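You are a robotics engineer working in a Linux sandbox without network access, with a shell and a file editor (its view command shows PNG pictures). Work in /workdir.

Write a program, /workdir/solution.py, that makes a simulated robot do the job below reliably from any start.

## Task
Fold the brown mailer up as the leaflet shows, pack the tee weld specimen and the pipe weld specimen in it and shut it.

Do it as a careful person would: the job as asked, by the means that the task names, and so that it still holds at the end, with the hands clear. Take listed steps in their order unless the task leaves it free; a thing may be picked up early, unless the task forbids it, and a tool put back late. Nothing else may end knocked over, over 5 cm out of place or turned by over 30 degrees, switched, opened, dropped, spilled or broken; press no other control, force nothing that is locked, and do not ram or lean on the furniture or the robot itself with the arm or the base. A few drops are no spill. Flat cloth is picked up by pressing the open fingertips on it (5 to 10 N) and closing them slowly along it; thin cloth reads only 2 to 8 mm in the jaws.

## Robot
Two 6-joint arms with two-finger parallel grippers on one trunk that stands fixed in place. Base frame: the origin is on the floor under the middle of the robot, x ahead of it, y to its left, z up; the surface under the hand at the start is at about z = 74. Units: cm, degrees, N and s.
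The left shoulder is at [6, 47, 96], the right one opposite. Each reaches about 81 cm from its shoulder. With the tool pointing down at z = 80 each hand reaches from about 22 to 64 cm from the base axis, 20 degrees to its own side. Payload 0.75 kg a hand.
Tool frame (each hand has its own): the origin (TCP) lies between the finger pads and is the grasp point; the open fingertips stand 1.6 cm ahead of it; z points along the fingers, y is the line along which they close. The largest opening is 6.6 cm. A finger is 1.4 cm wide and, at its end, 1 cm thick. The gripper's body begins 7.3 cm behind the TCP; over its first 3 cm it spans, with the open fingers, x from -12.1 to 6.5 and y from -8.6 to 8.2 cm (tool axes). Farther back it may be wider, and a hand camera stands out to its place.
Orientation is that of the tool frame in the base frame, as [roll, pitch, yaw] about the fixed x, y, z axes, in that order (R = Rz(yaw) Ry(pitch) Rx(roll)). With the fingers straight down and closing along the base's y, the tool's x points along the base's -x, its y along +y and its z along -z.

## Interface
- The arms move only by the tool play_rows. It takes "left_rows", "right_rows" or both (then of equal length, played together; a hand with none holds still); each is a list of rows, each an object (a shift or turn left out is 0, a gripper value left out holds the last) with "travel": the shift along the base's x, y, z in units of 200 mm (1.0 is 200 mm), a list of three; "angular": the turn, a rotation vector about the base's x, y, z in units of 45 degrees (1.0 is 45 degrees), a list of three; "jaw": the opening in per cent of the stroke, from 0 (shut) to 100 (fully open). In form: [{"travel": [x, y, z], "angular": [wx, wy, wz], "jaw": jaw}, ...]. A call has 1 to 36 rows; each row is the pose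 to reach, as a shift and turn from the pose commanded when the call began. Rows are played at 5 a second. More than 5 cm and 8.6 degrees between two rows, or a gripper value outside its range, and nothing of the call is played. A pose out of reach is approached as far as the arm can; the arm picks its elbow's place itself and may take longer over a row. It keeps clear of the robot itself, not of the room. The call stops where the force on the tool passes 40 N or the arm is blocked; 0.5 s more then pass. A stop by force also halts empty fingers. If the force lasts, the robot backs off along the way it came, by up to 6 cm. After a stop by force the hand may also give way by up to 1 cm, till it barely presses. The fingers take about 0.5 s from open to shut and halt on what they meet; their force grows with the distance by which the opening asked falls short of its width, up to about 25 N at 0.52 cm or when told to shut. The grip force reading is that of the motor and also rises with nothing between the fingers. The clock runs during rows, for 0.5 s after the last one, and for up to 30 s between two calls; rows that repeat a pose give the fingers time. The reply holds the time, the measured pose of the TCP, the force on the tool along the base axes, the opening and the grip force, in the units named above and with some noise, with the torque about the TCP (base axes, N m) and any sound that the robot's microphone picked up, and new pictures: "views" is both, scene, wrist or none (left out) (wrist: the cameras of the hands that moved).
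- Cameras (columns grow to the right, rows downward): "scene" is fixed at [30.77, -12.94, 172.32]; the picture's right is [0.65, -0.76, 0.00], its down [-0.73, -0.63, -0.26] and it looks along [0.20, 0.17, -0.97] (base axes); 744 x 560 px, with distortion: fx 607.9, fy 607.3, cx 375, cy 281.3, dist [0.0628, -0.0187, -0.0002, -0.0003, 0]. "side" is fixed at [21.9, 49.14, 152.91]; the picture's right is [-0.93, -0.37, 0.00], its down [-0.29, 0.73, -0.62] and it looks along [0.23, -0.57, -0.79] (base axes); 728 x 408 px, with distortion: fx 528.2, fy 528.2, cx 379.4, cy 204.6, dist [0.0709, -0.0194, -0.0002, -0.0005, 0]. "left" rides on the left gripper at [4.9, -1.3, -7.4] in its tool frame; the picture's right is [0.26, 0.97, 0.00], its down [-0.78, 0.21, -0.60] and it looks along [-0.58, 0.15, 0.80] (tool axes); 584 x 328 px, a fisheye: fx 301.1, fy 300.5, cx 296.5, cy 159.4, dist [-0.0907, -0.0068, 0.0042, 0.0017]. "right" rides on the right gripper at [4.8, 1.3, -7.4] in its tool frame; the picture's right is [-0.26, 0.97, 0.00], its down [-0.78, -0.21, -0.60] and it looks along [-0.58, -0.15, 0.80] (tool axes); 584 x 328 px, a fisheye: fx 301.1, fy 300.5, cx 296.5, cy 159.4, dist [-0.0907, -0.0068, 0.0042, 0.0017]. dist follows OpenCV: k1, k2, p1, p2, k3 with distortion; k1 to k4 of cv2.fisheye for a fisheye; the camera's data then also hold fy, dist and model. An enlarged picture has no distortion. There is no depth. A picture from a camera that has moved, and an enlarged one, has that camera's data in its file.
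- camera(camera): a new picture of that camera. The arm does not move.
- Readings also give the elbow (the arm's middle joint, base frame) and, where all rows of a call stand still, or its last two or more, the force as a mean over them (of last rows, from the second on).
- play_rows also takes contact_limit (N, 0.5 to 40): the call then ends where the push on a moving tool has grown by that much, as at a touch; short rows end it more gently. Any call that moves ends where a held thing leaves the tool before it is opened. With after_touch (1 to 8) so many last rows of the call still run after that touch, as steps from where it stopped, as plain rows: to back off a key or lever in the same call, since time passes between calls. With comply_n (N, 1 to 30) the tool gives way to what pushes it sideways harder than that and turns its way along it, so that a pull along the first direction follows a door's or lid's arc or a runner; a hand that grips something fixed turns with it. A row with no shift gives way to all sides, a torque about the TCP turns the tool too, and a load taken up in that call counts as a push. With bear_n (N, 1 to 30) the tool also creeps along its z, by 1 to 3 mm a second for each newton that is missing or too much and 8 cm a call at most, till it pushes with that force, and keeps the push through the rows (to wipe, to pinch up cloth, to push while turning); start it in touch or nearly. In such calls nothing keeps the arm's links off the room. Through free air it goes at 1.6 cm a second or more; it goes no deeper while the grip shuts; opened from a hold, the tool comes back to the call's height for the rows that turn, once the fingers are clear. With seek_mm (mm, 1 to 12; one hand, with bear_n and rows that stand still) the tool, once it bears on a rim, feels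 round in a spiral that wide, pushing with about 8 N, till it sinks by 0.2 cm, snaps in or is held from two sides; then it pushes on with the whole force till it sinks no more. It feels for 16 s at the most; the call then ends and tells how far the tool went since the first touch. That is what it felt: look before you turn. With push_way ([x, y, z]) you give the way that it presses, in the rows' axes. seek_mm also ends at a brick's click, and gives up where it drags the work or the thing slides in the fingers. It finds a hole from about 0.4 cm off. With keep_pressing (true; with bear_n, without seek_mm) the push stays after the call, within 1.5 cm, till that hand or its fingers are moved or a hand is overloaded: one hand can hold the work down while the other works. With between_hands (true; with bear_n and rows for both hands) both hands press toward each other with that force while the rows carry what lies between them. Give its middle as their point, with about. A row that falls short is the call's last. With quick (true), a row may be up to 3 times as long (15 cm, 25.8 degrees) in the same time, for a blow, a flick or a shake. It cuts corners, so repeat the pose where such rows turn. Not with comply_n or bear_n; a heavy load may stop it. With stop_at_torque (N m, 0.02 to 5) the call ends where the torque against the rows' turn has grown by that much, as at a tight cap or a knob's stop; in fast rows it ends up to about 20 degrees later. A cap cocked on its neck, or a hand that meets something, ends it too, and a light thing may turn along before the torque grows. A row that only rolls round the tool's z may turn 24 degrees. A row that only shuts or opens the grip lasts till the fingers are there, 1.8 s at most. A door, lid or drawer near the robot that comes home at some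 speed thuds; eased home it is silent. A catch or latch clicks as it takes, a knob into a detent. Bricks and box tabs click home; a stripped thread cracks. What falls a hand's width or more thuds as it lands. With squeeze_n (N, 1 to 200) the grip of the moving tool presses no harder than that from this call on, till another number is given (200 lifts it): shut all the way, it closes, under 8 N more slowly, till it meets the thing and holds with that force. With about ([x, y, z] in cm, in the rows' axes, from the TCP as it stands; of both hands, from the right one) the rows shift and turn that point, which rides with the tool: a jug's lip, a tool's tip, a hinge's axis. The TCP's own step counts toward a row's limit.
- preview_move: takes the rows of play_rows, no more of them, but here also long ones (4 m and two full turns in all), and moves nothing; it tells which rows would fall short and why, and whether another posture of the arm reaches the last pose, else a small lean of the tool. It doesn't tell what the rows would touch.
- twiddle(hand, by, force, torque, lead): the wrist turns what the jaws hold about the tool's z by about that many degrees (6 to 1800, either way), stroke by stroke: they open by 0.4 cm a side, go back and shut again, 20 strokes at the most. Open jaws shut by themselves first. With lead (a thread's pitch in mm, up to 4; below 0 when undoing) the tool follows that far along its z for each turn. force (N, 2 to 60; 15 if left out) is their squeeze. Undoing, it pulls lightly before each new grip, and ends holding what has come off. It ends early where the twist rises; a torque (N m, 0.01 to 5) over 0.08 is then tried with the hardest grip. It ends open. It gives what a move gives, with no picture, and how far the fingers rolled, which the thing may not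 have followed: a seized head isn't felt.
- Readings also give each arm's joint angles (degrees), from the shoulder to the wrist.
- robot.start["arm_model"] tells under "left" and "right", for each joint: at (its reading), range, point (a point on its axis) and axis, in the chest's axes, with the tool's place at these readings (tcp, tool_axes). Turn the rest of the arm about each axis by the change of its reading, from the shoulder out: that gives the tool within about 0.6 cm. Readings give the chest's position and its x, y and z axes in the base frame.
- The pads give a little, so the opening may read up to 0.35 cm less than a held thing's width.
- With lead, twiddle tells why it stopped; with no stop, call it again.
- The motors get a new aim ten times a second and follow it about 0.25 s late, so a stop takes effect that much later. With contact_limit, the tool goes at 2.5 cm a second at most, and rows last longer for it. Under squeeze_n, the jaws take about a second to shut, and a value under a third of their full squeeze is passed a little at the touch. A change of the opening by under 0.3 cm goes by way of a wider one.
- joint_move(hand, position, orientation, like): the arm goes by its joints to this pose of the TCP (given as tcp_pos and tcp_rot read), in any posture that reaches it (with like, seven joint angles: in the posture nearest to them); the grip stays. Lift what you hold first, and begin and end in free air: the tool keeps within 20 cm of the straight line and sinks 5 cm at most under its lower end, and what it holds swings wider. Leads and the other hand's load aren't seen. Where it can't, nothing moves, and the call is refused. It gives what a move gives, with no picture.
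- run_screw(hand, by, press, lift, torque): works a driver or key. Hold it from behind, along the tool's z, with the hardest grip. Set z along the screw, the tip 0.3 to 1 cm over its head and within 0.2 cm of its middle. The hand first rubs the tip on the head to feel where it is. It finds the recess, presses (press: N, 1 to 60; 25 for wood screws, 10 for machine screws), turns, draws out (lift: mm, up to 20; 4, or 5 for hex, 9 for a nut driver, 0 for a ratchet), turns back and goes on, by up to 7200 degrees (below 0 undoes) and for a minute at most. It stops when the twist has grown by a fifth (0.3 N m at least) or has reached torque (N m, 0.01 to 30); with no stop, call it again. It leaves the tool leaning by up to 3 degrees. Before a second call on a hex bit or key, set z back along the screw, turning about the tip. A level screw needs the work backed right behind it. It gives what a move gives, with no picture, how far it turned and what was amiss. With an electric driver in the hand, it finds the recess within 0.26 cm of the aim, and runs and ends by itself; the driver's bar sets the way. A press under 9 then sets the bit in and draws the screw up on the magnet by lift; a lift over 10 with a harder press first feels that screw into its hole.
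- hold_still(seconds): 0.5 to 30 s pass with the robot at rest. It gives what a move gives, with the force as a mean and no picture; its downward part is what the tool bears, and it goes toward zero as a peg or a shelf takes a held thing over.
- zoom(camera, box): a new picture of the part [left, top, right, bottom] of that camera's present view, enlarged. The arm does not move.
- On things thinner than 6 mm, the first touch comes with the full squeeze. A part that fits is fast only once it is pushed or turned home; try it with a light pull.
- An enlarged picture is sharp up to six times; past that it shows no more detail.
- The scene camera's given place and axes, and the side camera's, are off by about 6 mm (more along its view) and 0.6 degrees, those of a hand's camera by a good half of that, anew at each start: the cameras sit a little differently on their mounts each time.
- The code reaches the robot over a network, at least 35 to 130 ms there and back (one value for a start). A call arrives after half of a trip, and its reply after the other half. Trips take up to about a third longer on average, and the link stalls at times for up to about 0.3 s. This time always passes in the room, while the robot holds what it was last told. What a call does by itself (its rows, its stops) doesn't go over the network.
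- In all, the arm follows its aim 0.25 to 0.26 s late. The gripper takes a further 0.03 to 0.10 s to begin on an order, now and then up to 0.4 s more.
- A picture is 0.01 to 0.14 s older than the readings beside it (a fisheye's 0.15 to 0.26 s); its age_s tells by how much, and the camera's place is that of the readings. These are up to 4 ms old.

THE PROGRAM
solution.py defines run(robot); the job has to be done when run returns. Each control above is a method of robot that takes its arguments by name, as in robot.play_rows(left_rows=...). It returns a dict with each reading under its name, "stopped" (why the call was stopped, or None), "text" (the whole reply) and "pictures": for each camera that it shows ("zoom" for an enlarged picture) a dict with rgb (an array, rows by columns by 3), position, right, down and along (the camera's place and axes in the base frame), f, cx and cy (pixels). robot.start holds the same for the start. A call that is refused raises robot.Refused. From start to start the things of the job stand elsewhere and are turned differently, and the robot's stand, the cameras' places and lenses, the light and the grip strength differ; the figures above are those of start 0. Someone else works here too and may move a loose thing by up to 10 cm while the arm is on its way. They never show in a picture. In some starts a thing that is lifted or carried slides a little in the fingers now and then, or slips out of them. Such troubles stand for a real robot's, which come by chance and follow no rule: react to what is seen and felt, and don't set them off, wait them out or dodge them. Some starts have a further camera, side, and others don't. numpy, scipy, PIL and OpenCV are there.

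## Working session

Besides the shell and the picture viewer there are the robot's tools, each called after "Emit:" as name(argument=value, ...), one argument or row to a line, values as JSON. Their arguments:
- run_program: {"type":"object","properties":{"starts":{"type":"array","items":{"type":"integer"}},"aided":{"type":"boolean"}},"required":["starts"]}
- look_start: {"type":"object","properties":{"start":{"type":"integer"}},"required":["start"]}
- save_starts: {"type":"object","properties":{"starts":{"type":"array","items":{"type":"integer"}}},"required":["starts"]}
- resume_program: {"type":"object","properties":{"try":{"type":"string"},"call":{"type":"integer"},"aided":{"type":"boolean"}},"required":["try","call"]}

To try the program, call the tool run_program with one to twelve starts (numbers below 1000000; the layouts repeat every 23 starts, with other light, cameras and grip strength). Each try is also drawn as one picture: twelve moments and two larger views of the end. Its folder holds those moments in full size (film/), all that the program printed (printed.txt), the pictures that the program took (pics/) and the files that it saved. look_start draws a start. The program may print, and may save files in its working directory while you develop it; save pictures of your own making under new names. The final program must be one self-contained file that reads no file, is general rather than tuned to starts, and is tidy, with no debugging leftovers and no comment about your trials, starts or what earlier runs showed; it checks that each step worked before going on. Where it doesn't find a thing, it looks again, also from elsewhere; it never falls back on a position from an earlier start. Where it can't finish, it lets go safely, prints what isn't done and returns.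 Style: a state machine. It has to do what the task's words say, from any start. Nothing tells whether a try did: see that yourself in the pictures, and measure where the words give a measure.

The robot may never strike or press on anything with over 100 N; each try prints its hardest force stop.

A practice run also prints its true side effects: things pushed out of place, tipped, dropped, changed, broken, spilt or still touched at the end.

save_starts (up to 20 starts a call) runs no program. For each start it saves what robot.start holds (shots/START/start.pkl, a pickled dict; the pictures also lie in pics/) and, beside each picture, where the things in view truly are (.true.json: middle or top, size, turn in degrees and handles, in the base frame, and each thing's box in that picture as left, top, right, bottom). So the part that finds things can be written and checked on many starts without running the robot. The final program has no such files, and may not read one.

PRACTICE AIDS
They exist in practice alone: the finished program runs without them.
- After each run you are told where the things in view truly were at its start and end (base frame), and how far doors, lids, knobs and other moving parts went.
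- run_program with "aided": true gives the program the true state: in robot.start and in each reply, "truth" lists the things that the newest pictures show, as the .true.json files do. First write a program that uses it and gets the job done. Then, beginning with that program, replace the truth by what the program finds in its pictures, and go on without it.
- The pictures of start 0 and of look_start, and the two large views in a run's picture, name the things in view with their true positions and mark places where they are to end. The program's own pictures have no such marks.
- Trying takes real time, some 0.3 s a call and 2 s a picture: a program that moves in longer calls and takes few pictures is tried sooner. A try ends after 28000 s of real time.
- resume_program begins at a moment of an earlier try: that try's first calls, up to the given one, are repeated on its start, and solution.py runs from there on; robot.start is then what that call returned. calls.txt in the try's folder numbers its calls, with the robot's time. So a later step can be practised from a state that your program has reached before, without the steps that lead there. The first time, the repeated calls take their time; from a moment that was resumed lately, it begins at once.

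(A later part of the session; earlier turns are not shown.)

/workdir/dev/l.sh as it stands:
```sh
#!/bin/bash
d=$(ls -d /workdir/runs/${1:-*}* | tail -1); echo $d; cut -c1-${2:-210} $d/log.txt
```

```bash
cd /workdir && cat dev/task.py dev/task2.py dev/dj.py dev/dbg.py dev/mk.py
```

```text
# ---------------------------------------------------------------- the job

OPEN = STROKE
CALIBRATION = ((0, 0, 0, 27), (-45, 10, -50, 24), (-80, 25, -90, 22), (-165, 15, -70, 24), (-110, 0, 0, 22),
               (70, 15, -70, 24), (0, 35, -90, 22), (0, 20, -10, 20), (20, 0, 0, 18), (-30, 40, -120, 20))


def clearance(R, jaw):
    """How far the lowest corner of the fingers lies under their middle."""
    return abs(R[2, 1]) * (1.0 + jaw / 2) + abs(R[2, 0]) * 0.7


def against(point, normal, R, jaw=0.0):
    """The pose in which the fingers' end touches a face at a point."""
    n = np.abs(normal @ R)
    return point + normal * (0.7 * n[0] + (1.0 + jaw / 2) * n[1] + CARD / 2), R, jaw


def span(a, b, step=8):
    return np.linspace(a, b, 1 + max(1, int(np.ceil(abs(b - a) / step))))[1:]


class Job(Body):
    """Places and azimuths are given in the box frame for the right side; s = -1 mirrors them."""

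    def __init__(self, robot):
        super().__init__(robot)
        self.box = None

    def hand(self, s):
        return self.right if s > 0 else self.left

    def at(self, s, x, y, z):
        return self.box.world(s * x, y, z)

    def facing(self, s, spin, tilt=0.0, toward=0.0):
        return self.box.R @ (tool(spin, tilt, toward) if s > 0 else tool(180 - spin, tilt, 180 - toward))

    def park_pose(self, arm):
        return vec(30, 38 * arm.side, 92), tool(0), OPEN

    def on(self, name, s, x, y, **angles):
        """A point of a panel, given on the flat blank, and the normal of the panel's outer face."""
        R, t = placements({**self.box.angles, **angles})[name]
        return self.box.world(R @ vec(s * x, y, 0) + t), -self.box.R @ R[:, 2]

    def bent(self, name, most):
        """Notes where a crease is expected to spring back to."""
        self.box.angles[name] = 0.56 * (most - 10)

    # ------------------------------------------------------------ finding and calibrating

    def survey(self):
        for arm in self.arms.values():
            self.jump(arm, *self.park_pose(arm)[:2])
        self.box, share = find_blank(colours(View(self.picture('scene'))))
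        if share < 0.4:
            raise Trouble('the flat mailer was not found')

    def calibrate(self):
        shots = []
        for arm in (self.left, self.right):
            s, count = arm.side, 0
            for spin, tilt, toward, height in CALIBRATION:
                R = tool(spin * s, tilt, toward * s)
                sight = R @ unit((-0.58, 0.15 * s, 0.8))
                tip = self.box.world(-4 * s, 3, 0) - sight * height / max(-sight[2], 0.6) - R @ vec(4.9, 0, -9)
                tip[0], tip[2] = np.clip(tip[0], 28, 42), max(tip[2], TABLE + 8)
                while arm.solve(tip, R, HOME, 5) is None and tip[1] * s < 40:
                    tip[1] += 2 * s
                self.go(arm, (tip, R))
                self.wait(0.7)
                shot = Shot(arm, self.picture(arm.name))
                if shot.measure(self.box, search=True):
                    shots.append(shot)
                    count += 1
            self.go(arm, self.park_pose(arm))
            if count < 6:
                raise Trouble('the %s hand saw too little of the mailer' % arm.name)
        fit_arms([self.left, self.right], [(self.box, shots)])

    # ------------------------------------------------------------ touching

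    def press(self, spots, depth=0.65, level=CARD):
        """Sets hands down on the card or the table. spots: arm -> (point on the table, R, jaw)."""
        def pose(arm, height):
            point, R, jaw = spots[arm]
            give = 1.3 * min(height, 0) * R[:, 2] * (1, 1, 0)
            return point + give + (level + clearance(R, jaw) + height) * Z, R, jaw
        self.move({arm: [pose(arm, 3), pose(arm, 0.8)] for arm in spots})
        self.settle(*spots)
        self.move({arm: [pose(arm, -depth)] for arm in spots}, speed=2.5, hold=1)
        return {arm: arm.pose()[0][2] - pose(arm, 0)[0][2] for arm in spots}

    def rise(self, *arms, by=4.0):
        self.move({arm: [(arm.aim[0] + by * Z, None, None)] for arm in arms}, speed=8)

    def drag(self, goal, grips):
        """Slides the mailer to goal with both hands pressing on it. grips: arm -> (x, y) in the box frame."""
        start = self.box
        turn = wrap(goal.yaw - start.yaw)
        stages = [Box(start.x + f * (goal.x - start.x), start.y + f * (goal.y - start.y), start.yaw + f * turn)
                  for f in np.linspace(0, 1, 2 + int(abs(turn) / 8))]
        paths = {}
        for arm, spot in grips.items():
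            for tilt in (0, 12, 24, 36, None):
                if tilt is None:
                    raise Trouble('the %s hand cannot follow the mailer' % arm.name)
                R = tool(0, tilt, -55 * arm.side)
                path = [(b.world(*spot, 0), R, 0.0) for b in stages]
                if all(arm.solve(p, R, HOME, 8) is not None for p, _, _ in path):
                    break
            paths[arm] = path
        self.move({arm: [(path[0][0] + 10 * Z, *path[0][1:])] for arm, path in paths.items()})
        felt = self.press({arm: path[0] for arm, path in paths.items()})
        self.note('drag pressed', felt.values())
        self.move({arm: [(vec(p[0], p[1], arm.aim[0][2]), R, jaw) for p, R, jaw in path[1:]]
                   for arm, path in paths.items()}, speed=5, hold=2)
        self.note('dragged')
        self.box = Box(goal.x, goal.y, goal.yaw, start.angles)
        self.rise(*grips, by=10)

    def peel(self, arm, holder, hinge, out, width, R, to, preload=1.5):
        """Raises a flap that lies flat: a finger presses on its edge and takes it along by friction."""
        felt = self.press({arm: (hinge + (width + 1.45) * out, R, 0.0)}, depth=0.5, level=0)[arm]
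        ground = np.clip(felt, -0.3, 0.3) + clearance(R, 0)
        self.note('peel touched', felt)
        edge = hinge + (width + 1.0 - preload) * out
        self.move({arm: [(vec(*edge[:2], arm.aim[0][2]), None, None)], holder: [(holder.aim[0] + 0.5 * out, None, None)]}, speed=5)
        self.note('peel pushed')
        for k in range(2):
            self.creep(arm, 0.5 * Z, 6)
            self.note('creep')
        for a in span(8, to, 15):
            height = width * sind(min(a, 58))
            inward = np.interp(a, (30, 75), (preload, 0.2))
            self.go(arm, (hinge + (width * cosd(a) + 1.0 - inward) * out + (height + ground) * Z,), speed=5)
            self.note('peel', a)

    # ------------------------------------------------------------ steps

    def square_up(self):
        goal = Box(min(self.box.x, 34.0), 0, -90)
        self.drag(goal, {self.left: (-14, 0), self.right: (14, 0)})
        self.look()

    def lift_wing(self):
        hold = self.facing(1, 135, 25, 45)
        R = self.facing(1, 90, 21, 72)
        self.move({self.left: [(self.at(1, -6, 16.7, 6), hold, 0)], self.right: [(self.at(1, 15, 16.7, 6), R, 0)]})
        self.note('holder', self.press({self.left: (self.at(1, -6, 16.7, 0), hold, 0)}).values())
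        self.peel(self.right, self.left, self.at(1, WING_X, 16.7, 0), self.box.R @ X, 4.94, R, 88)
        self.wait(4)
        self.go(self.right, (self.at(1, 14, 16.7, 5.0),), (self.at(1, 14, 16.7, 9),), speed=8)
        self.rise(self.left)
        self.box.angles['wingR'] = 46
        self.look()

    def wing_grip(self, back, wing, lead=0.0, play=0.0, out=0.0):
        """Fingers astride the right wing's edge; they are steeper than the wing by lead."""
        edge = self.on('wingR', 1, 13.15, 17.0, back=back, lid=0, wingR=wing)[0]
        R = self.box.R @ placements({'back': back, 'wingR': wing + lead})['wingR'][0]
        across = 2.1 * sind(lead) / cosd(lead)
        return edge + R @ vec(out - 2.1, 0, across / 2), R @ np.array([-Y, Z, -X]).T, across + 2 * play

    def lift_lid(self, most=86):
        hold, spot = self.facing(-1, 70, 35, 100), self.at(-1, 3, 1, 0)
        wing = self.box.angles['wingR']
        lead = max(54 - wing, 0)
        start = self.wing_grip(0, wing, lead, 1.2, 4.5)
        self.move({self.left: [(spot + 8 * Z, hold, 0)], self.right: [(start[0] + 5 * Z, *start[1:]), start]})
        self.note('holder', self.press({self.left: (spot, hold, 0)}).values())
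        self.settle(self.right)
        self.go(self.right, self.wing_grip(0, wing, lead, 1.2), self.wing_grip(0, wing, lead, 0.3), speed=5)
        self.go(self.right, *[self.wing_grip(0, wing + a, lead - a, 0.3) for a in span(0, lead)],
                self.wing_grip(0, wing + lead), speed=2, hold=2, squeeze_n=12)
        self.note('wing gripped')
        for a, b in ((0, 15), (15, 40), (40, 65), (65, most)):
            self.go(self.right, *[self.wing_grip(c, np.interp(c, (8, 70), (wing + lead, -16))) for c in span(a, b, 5)], speed=12)
            self.box.angles.update(back=b, wingR=np.interp(b, (8, 70), (wing + lead, -16)))
            self.note('lid', b)
        self.wait(8)
        self.go(self.right, *[self.wing_grip(c, -3) for c in span(most, 54)], speed=12)
        self.box.angles.update(back=50, wingR=0)
        self.go(self.right, self.wing_grip(53, -3, 0, 1.3), self.wing_grip(53, -3, 0, 1.3, 6), speed=12, squeeze_n=200)
        self.note('let go')
        self.rise(self.left, by=8)
        self.look()

    def tip_up(self):
        """Presses the raised lid down, which tips the floor and the front wall up into the air."""
        R, back = self.facing(-1, 0, 22, 135), self.box.angles['back']

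        def pose(angle, off=0.0):
            point, normal = self.on('lid', -1, 4.0, HALF_Y + 10.0, back=angle, lid=0)
            return against(point - off * normal, -normal, R)
        self.go(self.left, (pose(back)[0] + 5 * Z, R, 0), pose(back, 1.5))
        self.go(self.left, *[pose(a) for a in span(back, 2)], speed=6)
        self.box.angles['back'] = 0
        self.note('tipped')
        return back - 4

    def front_grip(self, wall, floor=0.0, lead=0.0, play=0.0, out=0.0):
        """Fingers astride the front wall's edge. Wall and floor are slopes; the fingers are steeper by lead."""
        hinge = vec(4.6, HALF_Y - 2 * HALF_Y * cosd(floor), 2 * HALF_Y * sind(floor) + 0.4)
        edge = hinge + WALL * vec(0, -cosd(wall), sind(wall))
        up, normal = vec(0, -cosd(wall + lead), sind(wall + lead)), vec(0, sind(wall + lead), cosd(wall + lead))
        along = -up * cosd(8) - X * sind(8)
        across = 3.3 * sind(lead) / cosd(lead)
        return (self.box.world(edge + (out - 3.3) * up + across / 2 * normal),
                self.box.R @ np.array([np.cross(along, normal), -normal, along]).T, min(across + 2 * play, OPEN))

    def raise_front(self, most=110):
        slope = self.tip_up()
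        lead = max(72 - slope, 0)
        self.go(self.right, self.front_grip(slope, slope, lead, 3, 12), self.front_grip(slope, slope, lead, 3, 5))
        self.settle(self.right)
        self.go(self.right, self.front_grip(slope, slope, lead, 3), self.front_grip(slope, slope, lead, 0.2), speed=6)
        self.go(self.right, *[self.front_grip(slope + a, slope, lead - a) for a in span(0, lead, 5)], speed=4, hold=2)
        self.note('gripped')
        self.go(self.left, (self.left.aim[0] + 14 * Z,), self.look_pose(-1))
        self.box = Box(*self.work, -90, {**self.box.angles, 'back': slope + 4})
        self.go(self.right, self.front_grip(slope + lead, slope), speed=6)
        self.go(self.right, *[self.front_grip(np.interp(f, (0, slope), (85, slope + lead)), f) for f in span(slope, 0, 5)], speed=10)
        self.box.angles['front'] = 85
        self.go(self.right, *[self.front_grip(a) for a in span(85, most)], speed=10)
        self.box.angles['front'] = most
        self.wait(5)
        self.note('front', most)
        self.go(self.right, *[self.front_grip(a) for a in span(most, 80)], self.front_grip(60, 0, 20, 3), speed=10, hold=2)
        self.box.angles['front'] = 62
        self.rise(self.right, by=8)
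        self.look()

    work = (36.5, 0)

    def hold_flap(self, s):
        """Presses a side flap on the table with open fingers."""
        arm, R, spot = self.hand(s), self.facing(s, 0, 18, 180), self.at(s, 17.8, 0, 0)
        self.go(arm, (spot + 12 * Z, R, OPEN))
        self.note('holder', self.press({arm: (spot, R, OPEN)}, depth=0.8).values())

    def sweep(self, arm, name, pose, a, b, speed=8):
        """Leads a hand along pose(angle) while a crease goes from a to b."""
        self.go(arm, *[pose(c) for c in span(a, b)], speed=speed)
        self.box.angles[name] = b
        self.note(name, b)

    def set_front(self, most=158):
        R = self.facing(1, 105, 20, 172)

        def pose(front, off=0.0):
            point, normal = self.on('front', 1, 3.2, -HALF_Y - np.interp(front, (90, 125), (4.9, 4.4)), front=front)
            if front < 90:
                point, normal = point - cosd(front) * (self.box.R @ Y), -self.box.R @ Y
            return against(point + off * normal, normal, R)
        now = self.box.angles['front']
        start = pose(now, 1.3)
        self.go(self.right, (start[0] + 9 * Z, R, 0), start)
        for a, b in ((now, 90), (90, 125), (125, 140), (140, most)):
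            self.sweep(self.right, 'front', pose, a, b)
        self.wait(10)
        self.note('held')
        self.sweep(self.right, 'front', pose, most, 70, 12)
        self.box.angles['front'] = 88
        self.rise(self.right, by=8)
        self.note('let go')

    def set_back(self, most=158):
        def pose(back, r=16.8, off=0.0):
            R = self.facing(1, 190, 58, np.interp(r, (12, 16.8), (216, 195)))
            point, normal = self.on('back', 1, 6.2, HALF_Y + r, back=back)
            return against(point + off * normal, normal, R)
        now = self.box.angles['back']
        start = pose(now, off=2.5)
        outside = start[0] + self.box.R @ vec(8, 0, 0)
        self.go(self.right, (self.at(1, 20, -4, 16), start[1], 0), (outside,), start)
        self.sweep(self.right, 'back', pose, now, 100)
        self.sweep(self.right, 'back', pose, 100, 128)
        for a, b in ((16.8, 12), (12, 8), (8, 4.5)):
            self.go(self.right, *[pose(128, r) for r in span(a, b, 1)], speed=8)
            self.note('slid', b)
        for a, b in ((128, 140), (140, most)):
            self.sweep(self.right, 'back', lambda c: pose(c, 4.5), a, b)
        self.wait(10)
        self.note('held')
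        self.sweep(self.right, 'back', lambda c: pose(c, 4.5), most, 89, 10)
        self.box.angles['back'] = 88
        self.go(self.right, (self.right.aim[0] + self.box.R @ vec(11, 2, 2),), (self.at(1, 21, 0, 10),))
        self.note('let go')

    def fold_ear(self, s, wall, most=166):
        name, way = ('fear', -1) if wall == 'front' else ('bear', 1)
        name += 'R' if s > 0 else 'L'
        arm, R = self.hand(s), self.facing(s, *((165, 57, 187) if way < 0 else (65, 52, 151)))

        def pose(ear, off=0.0):
            point, normal = self.on(name, s, EAR_X + np.interp(ear, (0, 130), (3.6, 2.7)), way * (HALF_Y + 2.9), **{name: ear})
            return against(point + off * normal, normal, R)
        now = self.box.angles[name]
        start = pose(now, 1.4)
        outside = start[0] + self.box.R @ vec(5 * s, 0, 1)
        self.go(arm, (outside + self.box.R @ vec(3 * s, 0, 4), R, 0), (outside,), start)
        for a, b in ((now, 45), (45, 90), (90, 135), (135, most)):
            self.sweep(arm, name, pose, a, b)
        self.wait(6)
        self.sweep(arm, name, pose, most, 75, 12)
        self.box.angles[name] = 90
        self.go(arm, (self.at(s, 20, 0, 8),))
        self.note('let go')

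    def unhold(self, s):
        self.rise(self.hand(s), by=12)
        self.look()


import os
TAG = ['']; LATEST = {}
class DevJob(Job):
    nlook = 0
    def note(self, *a):
        a = [list(np.round(list(x), 2)) if hasattr(x, '__iter__') and not isinstance(x, str) else round(x, 2) if isinstance(x, float) else x for x in a]
        o = ' '.join(str(x).replace('np.float64', '') for x in a) + ' t%.0f #%d ' % (self.reply['clock'], self.robot.n)
        for arm in self.arms.values():
            if arm.pose()[0][2] < 100 and abs(self.box.local(arm.pose()[0])[0]) < 26 and self.moved.get(arm.name, True) :
                o += '%s%s e%s F%s g%.1f ' % (arm.name[0], self.box.local(arm.pose()[0]), arm.error() @ self.box.R, np.round(vec(*self.reply[arm.name + '_ft_force']) @ self.box.R).astype(int), arm.gap)
        self.moved = dict(left=False, right=False)
        log(o + '| ' + tstr(self.reply))
    moved = {}
    def play(self, steps, **k):
        for a in steps: self.moved[a.name] = True
        if 'MOCK' in globals() and self.box: MOCK.boxes[MOCK.n + 1] = self.box.copy()
        return super().play(steps, **k)
    def true_box(self, reply):
        t = LATEST
        if 'MOCK' in globals(): MOCK.box = self.box.copy(); return
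        g = self.gauge
        p = g[0] @ vec(*t['box'][:3]) + g[1]
        self.box.x, self.box.y, self.box.yaw = p[0], p[1], t['box'][3] + g[2]
        for k in NAMES:
            if k in t: self.box.angles[k] = t[k]
    def calibrate(self):
        super().calibrate()
        t = truth(self.seen)['box']; d = self.box.yaw - t[3]; D = rot(Z, d)
        self.gauge = (D, self.box.origin - D @ vec(t[0], t[1], 74), d)
        log('cal', [(a.offset, a.mount) for a in self.arms.values()], self.box.origin, self.box.yaw, t)
    def look_pose(self, s):
        return self.at(s, 22, -4.5, 19), self.facing(s, 160, 25, 160), OPEN
    def look(self):
        if 'MOCK' in globals(): MOCK.box = self.box.copy()
        self.move({self.hand(s): [self.look_pose(s)] for s in (1, -1)})
        self.wait(0.7)
        rec = dict(expect=self.box.copy().__dict__, views=[], truth={})
        for arm in self.arms.values():
            sh = Shot(arm, self.picture(arm.name)); sh.view.light = sh.view.brown = None
            rec['views'].append(sh.view.__dict__); rec['truth'].update(truth(self.seen)); self.true_box(self.seen)
        v = View(self.robot.start['pictures']['scene']) if 'scene' in self.robot.start['pictures'] else self.scene0
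        self.scene0 = v
        c = v.project(self.box.world(0, 3, 4)); r = 30 * v.f[0] / np.linalg.norm(self.box.origin - v.position)
        z = self.robot.zoom(camera='scene', box=[int(max(0, c[0] - r)), int(max(0, c[1] - r)), int(min(v.w, c[0] + r)), int(min(v.h, c[1] + r))])
        rec['views'].append(View(z['pictures']['zoom']).__dict__); rec['truth'].update(truth(z)); self.true_box(z)
        rec['box'] = self.box.copy().__dict__; rec['latest'] = dict(LATEST)
        pickle.dump(rec, open('look%03d.pkl' % self.robot.n, 'wb'))
        log('LOOK #%d' % self.robot.n, rec['truth'].get('box'), ' '.join('%s=%.0f' % (k, v) for k, v in self.box.angles.items() if abs(v) > 1.5))
    def save(self, name):
        d = {k: v for k, v in self.__dict__.items() if k not in ('robot', 'reply', 'seen', 'arms', 'left', 'right', 'box')}
        pickle.dump((self.robot.n, {k: (v.__dict__, 'View') if isinstance(v, View) else v for k, v in d.items()}, {h: a.__dict__ for h, a in self.arms.items()}, self.box and self.box.__dict__), open('state_%s.pkl' % name, 'wb'))
        log('== done', name, 'call', self.robot.n, 't', self.reply['clock'])

class Counter:
    def __init__(self, robot): self.r = robot; self.n = 0; self.start = robot.start; self.Refused = robot.Refused
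    def __getattr__(self, k):
        def f(**a):
            out = getattr(self.r, k)(**a); self.n += 1; LATEST.update(truth(out))
            if out.get('stopped') or 'out of reach' in out.get('text', ''): log('!! #%d' % self.n, out.get('stopped'), [l for l in out['text'].split('\n') if 'reach' in l], '\n', {k: v for k, v in out.items() if 'force' in k or 'joint' in k or 'torque' in k})
            return out
        return f

def run(robot):
    robot = Counter(robot)
    try:
        if RESUME:
            import base64, zlib
            n, d, arms, box = pickle.loads(zlib.decompress(base64.b64decode(RESUME)))
            job = DevJob.__new__(DevJob); job.robot = robot; robot.n = n; job.arms = {}
            for k, v in d.items():
                if isinstance(v, tuple) and len(v) == 2 and isinstance(v[1], str) and v[1] == 'View': o = View.__new__(View); o.__dict__ = v[0]; v = o
                setattr(job, k, v)
            for h in HANDS: job.arms[h] = Arm.__new__(Arm); job.arms[h].__dict__ = arms[h]
            job.left, job.right = job.arms['left'], job.arms['right']
            job.box = Box(0, 0, 0); job.box.__dict__ = box; job.reply = dict(clock=0)
            if 'MOCK' in globals():
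                for h, a in job.arms.items(): MOCK.cmd[h] = a.order; MOCK.q[h] = a.q; MOCK.n = n; MOCK.jaw[h] = a.jaw; a.offset = a.offset * 0; a.aim_q = a.solve(*a.aim); MOCK.q[h] = a.aim_q; MOCK.cmd[h] = a.order = a.aim
        else:
            job = DevJob(robot)
        for step in STEPS:
            TAG[0] = step
            eval('job.' + step + ('' if '(' in step else '()')); job.save(step.replace('(', '_').replace(')', '').replace(',', '_'))
    except Exception:
        log(traceback.format_exc()[-900:])


import pickle, traceback
np.set_printoptions(precision=2, suppress=True, linewidth=190)
LOG = open('log.txt', 'w')
_print = print
def log(*a):
    LOG.write(' '.join(str(x) for x in a) + '\n'); LOG.flush()
SHORT = {'front wall': 'front', 'back wall': 'back', 'lid': 'lid', 'tuck flap': 'tuck'}
for _n, _s in (('right', 'R'), ('left', 'L')):
    SHORT.update({_n + ' front ear': 'fear' + _s, _n + ' back ear': 'bear' + _s, _n + ' lid wing': 'wing' + _s,
                  _n + ' outer wall': 'outer' + _s, _n + ' wall top': 'top' + _s, _n + ' inner wall': 'inner' + _s})
def truth(reply):
    out = {}
    for t in reply.get('truth', []):
        n = t['name'].replace('brown mailer', '').strip()
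        if t['name'] == 'brown mailer': out['box'] = (*t['centre'], t['yaw'], t['tilt'])
        elif n in SHORT and 'now' in t: out[SHORT[n]] = t['now']
        elif 'specimen' in n: out[n.split()[0]] = (*t['centre'], t['yaw'], t['tilt'])
    return out
def tstr(reply):
    t = truth(reply)
    return str(t.get('box')) + ' ' + ' '.join('%s=%.0f' % (k, t[k]) for k in NAMES if k in t and abs(t[k]) > 1.5)
"""mk.py [RUNDIR:STATE] step... -> solution.py (dev build)"""
import sys,glob,pickle,base64,zlib,ast,os
os.chdir('/workdir'); a=sys.argv[1:]; res=''
if ':' in a[0]:
    r,st=a.pop(0).split(':'); d=sorted(glob.glob(f'runs/{r}*'))[0]; D=pickle.load(open(f'{d}/state_{st}.pkl','rb'))
    def strip(x):
        if isinstance(x,dict): return {k:(None if k in('rgb','light','brown') else strip(v)) for k,v in x.items()}
        if isinstance(x,tuple): return tuple(strip(v) for v in x)
        return x
    D=strip(D); res=base64.b64encode(zlib.compress(pickle.dumps(D))).decode(); print('resume',os.path.basename(d),'call',D[0])
parts=[p for p in 'geo arm see cali fit items task task2 task3 dbg dj'.split() if os.path.exists(f'dev/{p}.py')]
s=''.join(open(f'dev/{p}.py').read() for p in parts)+f'\nRESUME={res!r}\nSTEPS={a!r}\n'; ast.parse(s); open('solution.py','w').write(s)
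```

Emit:
resume_program(
  try="017_start14",
  call=77,
  aided=true,
)

```text
start 14: the program ran to its end; ended at 280 s after 80 calls; force stops 0; side effects: lab box left inner is still touched; picture: runs/032_start14/film.png
truly, at the start (base frame, cm): brown mailer middle [36.5, -0.2, 74.1], turned -88.0 degrees; tee weld specimen middle [54.1, -17.2, 74.8], turned -37.0 degrees; brown mailer inside top [36.9, -0.1, 74.3], turned -88.0 degrees; pipe weld specimen middle [53.1, 17.1, 74.8], turned 166.0 degrees; brown mailer left outer wall middle [36.0, 12.1, 74.1], turned to -0.0 degrees (shut 90.0, open 0.0); brown mailer left wall top middle [35.9, 15.4, 74.1], turned to -0.0 degrees (shut 90.0, open 0.0); brown mailer left back ear middle [44.0, 11.4, 74.1], turned to 0.0 degrees (shut 90.0, open 0.0); brown mailer left inner wall middle [35.8, 18.6, 74.1], turned to -0.0 degrees (shut 90.0, open 0.0); brown mailer left front ear middle [28.1, 10.8, 74.1], turned to -0.0 degrees (shut 90.0, open 0.0); brown mailer left lid wing middle [52.2, 10.8, 74.1], turned to 0.0 degrees (shut 90.0, open 0.0); brown mailer back wall middle [44.6, 0.2, 74.1], turned to -0.0 degrees (shut 90.0, open 0.0); brown mailer front wall middle [28.5, -0.5, 74.1], turned to -0.0 degrees (shut 90.0, open 0.0); brown mailer right front ear middle [29.0, -11.7, 74.1], turned to -0.0 degrees (shut 90.0, open 0.0); brown mailer right wall top middle [37.1, -15.7, 74.1], turned to -0.0 degrees (shut 90.0, open 0.0); brown mailer right inner wall middle [37.3, -18.9, 74.1], turned to -0.0 degrees (shut 90.0, open 0.0); brown mailer lid middle [52.6, 0.5, 74.1], turned to -0.0 degrees (shut 90.0, open 0.0)
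truly, at the end (base frame, cm): brown mailer middle [37.0, 0.4, 74.2], turned -88.0 degrees; tee weld specimen middle [54.1, -17.2, 74.8], turned -37.0 degrees; brown mailer inside top [37.4, 0.4, 74.3], turned -88.0 degrees; pipe weld specimen middle [53.1, 17.1, 74.8], turned 166.0 degrees; brown mailer left inner wall middle [36.3, 19.2, 74.1], turned to 0.7 degrees (shut 90.0, open 0.0); brown mailer left wall top middle [36.4, 16.0, 74.1], turned to -0.6 degrees (shut 90.0, open 0.0); brown mailer left outer wall middle [36.6, 12.7, 74.2], turned to -0.0 degrees (shut 90.0, open 0.0); brown mailer left front ear middle [31.1, 11.5, 76.9], turned to -0.7 degrees (shut 90.0, open 0.0); brown mailer left back ear middle [43.9, 11.9, 75.9], turned to 0.5 degrees (shut 90.0, open 0.0); brown mailer front wall middle [31.5, 0.2, 77.1], turned to 83.8 degrees (shut 90.0, open 0.0); brown mailer right front ear middle [31.9, -11.0, 76.9], turned to -0.7 degrees (shut 90.0, open 0.0); brown mailer left lid wing middle [50.3, 11.3, 80.9], turned to 0.5 degrees (shut 90.0, open 0.0); brown mailer right outer wall middle [37.4, -11.9, 74.2], turned to 0.0 degrees (shut 90.0, open 0.0); brown mailer back wall middle [44.5, 0.7, 76.0], turned to 38.2 degrees (shut 90.0, open 0.0); brown mailer right wall top middle [37.6, -15.1, 74.2], turned to 0.4 degrees (shut 90.0, open 0.0); brown mailer right back ear middle [44.8, -10.5, 75.9], turned to 0.0 degrees (shut 90.0, open 0.0)
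truly, parts that move: brown mailer left outer wall turns from 90 (shut) to 0 (open) degrees: -0 at the start, -0.1 to 0.5 on the way, -0 at the end; brown mailer left wall top turns from 90 (shut) to 0 (open) degrees: -0 at the start, -0.6 to 0.6 on the way, -0.6 at the end; brown mailer left back ear turns from 90 (shut) to 0 (open) degrees: 0 at the start, 0 to 0.6 on the way, 0.5 at the end; brown mailer left inner wall turns from 90 (shut) to 0 (open) degrees: -0 at the start, -0 to 0.7 on the way, 0.7 at the end; brown mailer left front ear turns from 90 (shut) to 0 (open) degrees: -0 at the start, -10.1 to 0.4 on the way, -0.7 at the end; brown mailer left lid wing turns from 90 (shut) to 0 (open) degrees: 0 at the start, 0 to 0.5 on the way, 0.5 at the end; brown mailer back wall turns from 90 (shut) to 0 (open) degrees: -0 at the start, -0 to 78.3 on the way, 38.2 at the end; brown mailer front wall turns from 90 (shut) to 0 (open) degrees: -0 at the start, -0 to 141.3 on the way, 83.8 at the end
```

```bash
cd /workdir && dev/l.sh; cat dev/see.py dev/cali.py
```

```text
/workdir/runs/032_start14
holder [(0.05)] t124 #82 l[-5.82 16.75  0.62] e[0.43 0.31 0.7 ] F[2 0 9] g0.0 r[14.99 16.74  5.95] e[-0.01  0.04 -0.05] F[ 8 -9  1] g0.0 | (34.6, 0.4, 74.2, -88.0, 0) 
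peel touched -0.22 t129 #86 r[14.52 16.69  0.13] e[-0.01  0.21  0.28] F[ 1 -2  8] g0.0 | (34.6, 0.4, 74.2, -88.0, 0) 
peel pushed t130 #87 l[-5.8  17.06  0.57] e[-0.04  0.61  0.65] F[-12 -13  10] g0.0 r[14.01 17.21  0.14] e[1.36 0.51 0.29] F[ 20 -20  13] g0.0 | (34.8, 0.3, 74.1, -88.0, 0) 
creep t132 #88 r[13.98 17.4   0.16] e[ 1.33  0.7  -0.19] F[-8 14 -7] g0.0 | (35.0, 0.3, 74.2, -88.0, 0) 
creep t134 #89 r[14.04 17.43  0.53] e[ 1.39  0.73 -0.32] F[-7 13 -9] g0.0 | (35.0, 0.2, 74.2, -88.0, 0) wingR=4
peel 21.33 t135 #90 r[13.87 17.47  1.48] e[ 1.56  0.77 -0.45] F[ 4  1 -8] g0.0 | (35.0, 0.2, 74.2, -88.0, 0) wingR=14
peel 34.67 t136 #91 r[13.42 17.51  2.58] e[ 1.51  0.81 -0.36] F[ 5  0 -8] g0.0 | (35.1, 0.2, 74.2, -88.0, 0) wingR=29
peel 48.0 t136 #92 r[12.71 17.51  3.65] e[ 1.17  0.81 -0.15] F[ 4  2 -7] g0.0 | (35.1, 0.2, 74.2, -88.0, 0) wingR=43
peel 61.33 t137 #93 r[10.87 16.73  4.37] e[-0.12  0.03  0.04] F[ 12 -13   2] g0.0 | (35.1, 0.2, 74.2, -88.0, 0) wingR=19
peel 74.67 t138 #94 r[10.3  16.82  4.39] e[-0.    0.12  0.06] F[ 8 -7  3] g0.0 | (35.1, 0.2, 74.2, -88.0, 0) wingR=19
peel 88.0 t139 #95 r[ 9.16 16.73  4.43] e[-0.02  0.03  0.1 ] F[ 14 -12   2] g0.0 | (35.1, 0.1, 74.2, -88.0, 0) wingR=19
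LOOK #103 (35.1, 0.1, 74.2, -88.0, 0) wingR=19
== done lift_wing call 103 t 152.4
holder [(-0.06)] t162 #107 l[-3.02  0.82  0.73] e[0.06 0.29 0.59] F[-2 -1 10] g0.0 r[13.81 16.9   3.76] e[ 0.11 -0.1  -0.29] F[ 2 -4  3] g3.9 | (35.1, 0.1, 74.1, -88.0, 0) wingR=19
wing gripped t173 #113 r[10.03 17.21  2.66] e[0.15 0.21 0.27] F[0 2 0] g0.2 | (35.1, 0.0, 74.1, -87.0, 0) wingR=54
lid 15 t175 #114 r[10.53 16.23  4.75] e[ 0.35  0.17 -0.39] F[ -6  14 -10] g0.2 | (35.0, 0.0, 74.1, -88.0, 0) back=10 lid=4 wingR=46
lid 40 t178 #115 r[11.3  13.93  8.11] e[ 0.39  0.27 -0.27] F[ 1 -2  2] g0.2 | (35.0, 0.0, 74.2, -88.0, 0) back=34 lid=7 wingR=19
lid 65 t180 #116 r[11.59 11.04 10.4 ] e[ 0.58  0.42 -0.23] F[ 3 -8  6] g0.2 | (34.9, -0.1, 74.1, -89.0, 0) back=58 lid=6 wingR=-10
lid 86 t182 #117 r[11.5   7.45 11.83] e[ 0.56  0.7  -0.04] F[ -2  12 -10] g0.2 | (34.9, -0.1, 74.1, -89.0, 0) back=77 lid=8 wingR=-16
let go t195 #120 r[17.08 12.71  9.4 ] e[0.04 0.06 0.11] F[ -3  11 -10] g2.6 | (35.0, -0.1, 74.1, -88.0, 0) back=40 wingR=3
LOOK #126 (34.9, 0.0, 74.1, -88.0, 0) back=40 wingR=3
== done lift_lid call 126 t 202.0
tipped t211 #128 l[-4.04 14.99  0.9 ] e[-0.04 -0.12 -0.03] F[-10 -10   4] g0.0 r[21.83 -4.31 19.12] e[-0.08 -0.01  0.12] F[-3  6  0] g6.4 | (36.2, 0.0, 77.5, -88.0, 39) back=39 wingR=3
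gripped t221 #133 r[ 4.4  -4.1   9.17] e[-0.2  -0.1   0.29] F[10 -6  4] g0.3 | (35.7, 0.2, 77.4, -88.0, 39) front=32 back=39 wingR=3
front 110 t238 #138 l[-21.41  -6.    19.11] e[-0.    0.05  0.11] F[ 2  4 -1] g6.6 r[ 4.55 -4.27  2.88] e[-0.05 -0.02  0.04] F[ 8 -6  4] g0.3 | (35.8, 0.6, 74.3, -89.0, 1) front=108 back=38 wingR=3
LOOK #145 (36.1, 0.5, 74.1, -90.0, 0) front=62 back=38 wingR=3
== done raise_front call 145 t 246.3
holder [(0.16)] t256 #149 l[-17.74   0.15   0.53] e[0.39 0.15 0.96] F[-5 -3 25] g6.6 r[21.86 -4.43 19.09] e[-0.19  0.01  0.09] F[-4  5 -1] g6.6 | (36.4, 0.4, 74.2, -90.0, 0) front=62 back=38
== done hold_flap_-1 call 149 t 256.2
front 90 t261 #151 r[ 2.92 -6.6   5.05] e[-0.28 -0.45  0.06] F[10 -7  3] g0.0 | (36.6, 0.4, 74.2, -89.0, 0) front=79 back=38
front 125 t263 #152 r[ 2.8  -3.99  4.51] e[-0.4  -0.58  0.26] F[11 -9  5] g0.0 | (36.9, 0.4, 74.2, -88.0, 0) front=104 back=38
front 140 t264 #153 r[ 2.72 -2.75  3.92] e[-0.48 -0.44  0.35] F[ 9 -7  6] g0.0 | (36.9, 0.4, 74.2, -88.0, 0) front=122 back=38
front 158 t265 #154 r[ 2.69 -1.66  3.04] e[-0.51 -0.36  0.72] F[ 12 -10  13] g0.0 | (36.9, 0.4, 74.1, -88.0, 0) front=138 back=38 fearR=-3 fearL=-3
held t276 #155 | (37.0, 0.4, 74.2, -88.0, 0) front=141 back=38 fearR=-10 fearL=-10
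front 70 t278 #156 r[ 3.02 -8.1   4.73] e[-0.18  0.08  0.04] F[-11   6  -6] g0.0 | (37.0, 0.4, 74.2, -88.0, 0) front=84 back=38
let go t280 #157 r[ 3.09 -8.17 12.6 ] e[-0.11  0.   -0.1 ] F[ 0 -1 -7] g0.0 | (37.0, 0.4, 74.2, -88.0, 0) front=84 back=38
== done set_front call 157 t 279.9
ack (most recent call last):
  File "solution.py", line 1089, in run
    eval('job.' + step + ('' if '(' in step else '()')); job.save(step.replace('(', '_').replace(')', '').replace(',', '_'))
    ~~~~^^^^^^^^^^^^^^^^^^^^^^^^^^^^^^^^^^^^^^^^^^^^^^^
  File "<string>", line 1, in <module>
  File "solution.py", line 945, in set_back
    self.go(self.right, (self.at(1, 20, -4, 16), start[1], 0), (outside,), start)
    ~~~~~~~^^^^^^^^^^^^^^^^^^^^^^^^^^^^^^^^^^^^^^^^^^^^^^^^^^^^^^^^^^^^^^^^^^^^^^
  File "solution.py", line 438, in go
    return self.move({arm: [tuple(p) + (None,) * (3 - len(p)) for p in path]}, **options)
           ~~~~~~~~~^^^^^^^^^^^^^^^^^^^^^^^^^^^^^^^^^^^^^^^^^^^^^^^^^^^^^^^^^^^^^^^^^^^^^
  File "solution.py", line 380, in move
    raise Trouble('the %s hand cannot reach %s' % (arm.name, np.round(tip, 1)))
<run_path>.Trouble: the right hand cannot reach [57.2 -6.4 81.6]



# ---------------------------------------------------------------- seeing the flat blank

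def colours(view):
    """Adds to a view how brown and how bright each pixel is, the table being white."""
    image = cv2.GaussianBlur(view.rgb.astype(np.float32), (0, 0), 0.7)
    small = image[::4, ::4].reshape(-1, 3)
    small = small[(small.max(1) < 252) & (small.min(1) > 20)]
    blue = small[:, 2]
    white = np.median(small[blue >= np.percentile(blue, 88)], 0)
    image = image / white
    view.light = image.mean(2)
    view.brown = (image[..., 0] - image[..., 2]) / (image[..., 0] + image[..., 2] + 0.25)
    card = view.brown[view.brown > 0.1]
    view.brown /= np.median(card) if len(card) > 300 else 0.22
    return view


class Box:
    """The mailer's place on the table and the angle of each crease."""

    def __init__(self, x, y, yaw, angles=None):
        self.x, self.y, self.yaw = x, y, yaw
        self.angles = dict.fromkeys(NAMES[1:], 0.0) if angles is None else dict(angles)

    def copy(self):
        return Box(self.x, self.y, self.yaw, self.angles)

    @property
    def R(self):
        return rot(Z, self.yaw)

    @property
    def origin(self):
        return vec(self.x, self.y, TABLE)

    def world(self, *p):
        return self.origin + np.asarray(p[0] if len(p) == 1 else p, float) @ self.R.T

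    def local(self, p):
        return (p - self.origin) @ self.R


def table_grid(step, x=(0, 90), y=(-60, 60)):
    xs, ys = np.arange(*x, step), np.arange(*y, step)
    return np.stack(np.broadcast_arrays(xs[:, None], ys[None], TABLE), -1)


def find_blank(view, yaws=range(-180, 180, 3)):
    """The flat blank's best place in a view, and the share of it that was seen."""
    step, half = 0.6, 48
    grid = table_grid(step, (-10, 95), (-65, 65))
    pixels = view.project(grid)
    seen = view.inside(pixels) & ((grid - view.position) @ view.axes[:, 2] > 1)
    card = (seen & (sample(view.brown, pixels) > 0.55)).astype(np.float32)
    table = (seen & (card == 0) & (sample(view.light, pixels) > 0.55)).astype(np.float32)
    best = (-np.inf, None)
    for yaw in yaws:
        shape = np.zeros((2 * half + 1,) * 2, np.uint8)
        for panel in PANELS.values():
            corners = np.array(panel[3]) @ rot(Z, yaw)[:2, :2].T / step + half
            cv2.fillPoly(shape, [np.round(corners[:, ::-1] * 8).astype(np.int32)], 1, shift=3)
        ring = (cv2.dilate(shape, np.ones((7, 7), np.uint8)) - shape).astype(np.float32)
        shape = shape.astype(np.float32)
        score = (cv2.matchTemplate(card, shape - ring, cv2.TM_CCORR) - cv2.matchTemplate(table, shape, cv2.TM_CCORR))
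        i, j = np.unravel_index(score.argmax(), score.shape)
        best = max(best, (score[i, j] / shape.sum(), (*grid[i + half, j + half, :2], yaw)))
    return Box(*best[1]), best[0]


RIM = flat_rim(0.45)


def image_normals(view, points, tangents, outward):
    pixels = view.project(points)
    t = view.project(points + 0.1 * tangents) - pixels
    n = np.c_[t[:, 1], -t[:, 0]] / np.maximum(np.linalg.norm(t, axis=1), 1e-6)[:, None]
    flip = ((view.project(points + 0.1 * outward) - pixels) * n).sum(1) < 0
    return pixels, np.where(flip[:, None], -n, n)


def find_rim(view, pixels, normals, reach):
    """Along each normal, the step from card to table: its distance and whether it is clear."""
    s = np.arange(-reach - 4, reach + 4.01, 0.5)
    line = pixels[:, None] + s[None, :, None] * normals[:, None]
    brown = sample(view.brown, line)
    card = np.clip(brown, 0, 1)
    table = np.clip((sample(view.light, line) - 0.4) / 0.2, 0, 1) * (1 - card)

    def mean(a, lo, hi):
        c = np.cumsum(np.pad(a, ((0, 0), (1, 0))), 1)
        i = np.arange(8, len(s) - 8)
        return (c[:, i + hi] - c[:, i + lo]) / (hi - lo)

    clear = np.minimum(mean(card, -8, -3), mean(table, 3, 8))
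    score = clear + 0.5 * (mean(card, -3, 0) - mean(card, 1, 4)) - 0.1 * np.abs(s[8:-8]) / reach
    i = score.argmax(1)
    window = np.take_along_axis(brown, (i + 8)[:, None] + np.arange(-5, 6), 1)
    share = np.clip((window - window[:, -1:]) / np.maximum(window[:, :1] - window[:, -1:], 1e-3), 0, 1)
    ok = (clear[np.arange(len(i)), i] > 0.55) & view.inside(pixels, 5)
    return s[8:-8][i] + 0.5 * (share.sum(1) - 5.5), ok


def pixel_slopes(view, points, normals):
    """Pixels along each normal per cm that the point moves along x, y and z."""
    here = view.project(points)
    return np.stack([((view.project(points + 0.01 * e) - here) * normals).sum(1) * 100 for e in EYE], 1)


def locate_camera(view, box, reaches=(24, 16, 10, 6, 4, 3, 3)):
    """Moves the view's camera so that the flat blank fits; returns what that tells (information matrix)."""
    points, outward = box.world(RIM[0] + 0.1 * Z), RIM[1] @ box.R.T
    tangents = np.cross(Z, outward)
    for reach in reaches:
        pixels, normals = image_normals(view, points, tangents, outward)
        distance, ok = find_rim(view, pixels, normals, reach)
        if ok.sum() < 50:
            return None
        slopes = pixel_slopes(view, points[ok], normals[ok])
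        J = -np.c_[slopes, np.cross(points[ok] - view.position, slopes)]
        span = np.linalg.norm(view.position - box.origin)
        damping = np.diag([1, 1, 1, span ** 2, span ** 2, span ** 2]) * (reach / span) ** 2
        step, scale = np.zeros(6), max(0.5, reach / 4)
        for _ in range(6):
            w = 1 / (1 + ((distance[ok] - J @ step) / scale) ** 2)
            information = J.T @ (w[:, None] * J)
            step = np.linalg.solve(information + damping, J.T @ (w * distance[ok]))
        view.position, view.axes = view.position + step[:3], rot_of(step[3:]) @ view.axes
    view.misfit = np.median(np.abs(distance[ok] - J @ step))
    view.count = ok.sum()
    return information / 2.0 ** 2 if view.misfit < 0.6 else None


# ---------------------------------------------------------------- calibration of the arms on the flat blank


def tool(spin, tilt=0.0, toward=0.0):
    """Tool axes: the gripper's overhang points to the azimuth spin, the fingers lean by tilt toward an azimuth."""
    return rot(vec(sind(toward), -cosd(toward), 0), tilt) @ rot(Z, spin) @ DOWN


class Shot:
    """A hand camera's picture together with the arm's readings."""

    def __init__(self, arm, picture):
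        self.arm, self.q, self.R = arm, arm.q.copy(), arm.read[1]
        self.view = colours(View(picture))
        self.read = (self.view.position.copy(), self.view.axes.copy())
        self.view.position, self.view.axes = self.camera(arm.offset, arm.mount)

    def camera(self, offset, mount):
        D, t = self.arm.correction(self.q, offset)
        position = self.read[0] + self.R @ mount[:3]
        return D @ position + t, D @ rot_of(self.R @ np.radians(mount[3:])) @ self.read[1]

    def measure(self, box, search):
        """Finds where the camera truly was against the flat blank."""
        view = self.view
        if search:
            seen, share = find_blank(view, box.yaw + np.arange(-9, 10, 3))
            if share < 0.15 or np.linalg.norm(seen.origin - box.origin) > 9:
                return False
            D = box.R @ seen.R.T
            view.position, view.axes = box.origin + D @ (view.position - seen.origin), D @ view.axes
        information = locate_camera(view, box)
        if information is None:
            return False
        _, _, axes, points = self.arm.chain(self.q)
        play = np.r_[np.cross(axes, view.position - points).T, axes.T] * np.radians([.08, .08, .1, .2, .2, .25])
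        spread = np.linalg.inv(information + 1e-3 * np.eye(6)) + play @ play.T
        self.whiten = np.linalg.inv(np.linalg.cholesky(spread))
        self.against = (box.local(view.position), box.R.T @ view.axes)
        return True

    def misfit(self, offset, mount, box):
        position, axes = self.camera(offset, mount)
        return self.whiten @ np.r_[box.world(self.against[0]) - position, rotvec(box.R @ self.against[1] @ axes.T)]


def fit_arms(arms, groups):
    """Fits joint offsets, camera mounts and the blank's places to the shots. groups: [(box, shots)]."""
    spread = np.array(([1.0, 1.5, 1.5, 2.0, 2.5, 2.5] + [0.3] * 3 + [0.3] * 3) * 2 + [5, 5, 5] * len(groups))
    start = np.concatenate([np.r_[a.offset, a.mount] for a in arms] + [[b.x, b.y, b.yaw] for b, _ in groups])
    prior = np.r_[np.zeros(24), start[24:]]

    def residuals(x):
        out = [(x - prior) / spread]
        for g, (_, shots) in enumerate(groups):
            box = Box(*x[24 + 3 * g:27 + 3 * g])
            for shot in shots:
                i = 12 * arms.index(shot.arm)
                r = shot.misfit(x[i:i + 6], x[i + 6:i + 12], box)
                out.append(r / (1 + r @ r / 25) ** 0.25)
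        return np.concatenate(out)

    fit = least_squares(residuals, start, x_scale=spread, ftol=1e-4, max_nfev=25)
    for i, arm in enumerate(arms):
        arm.offset, arm.mount = fit.x[12 * i:12 * i + 6], fit.x[12 * i + 6:12 * i + 12]
        arm.aim = arm.chain(arm.aim_q)[:2]
    for g, (box, _) in enumerate(groups):
        box.x, box.y, box.yaw = fit.x[24 + 3 * g:27 + 3 * g]
    return fit
```

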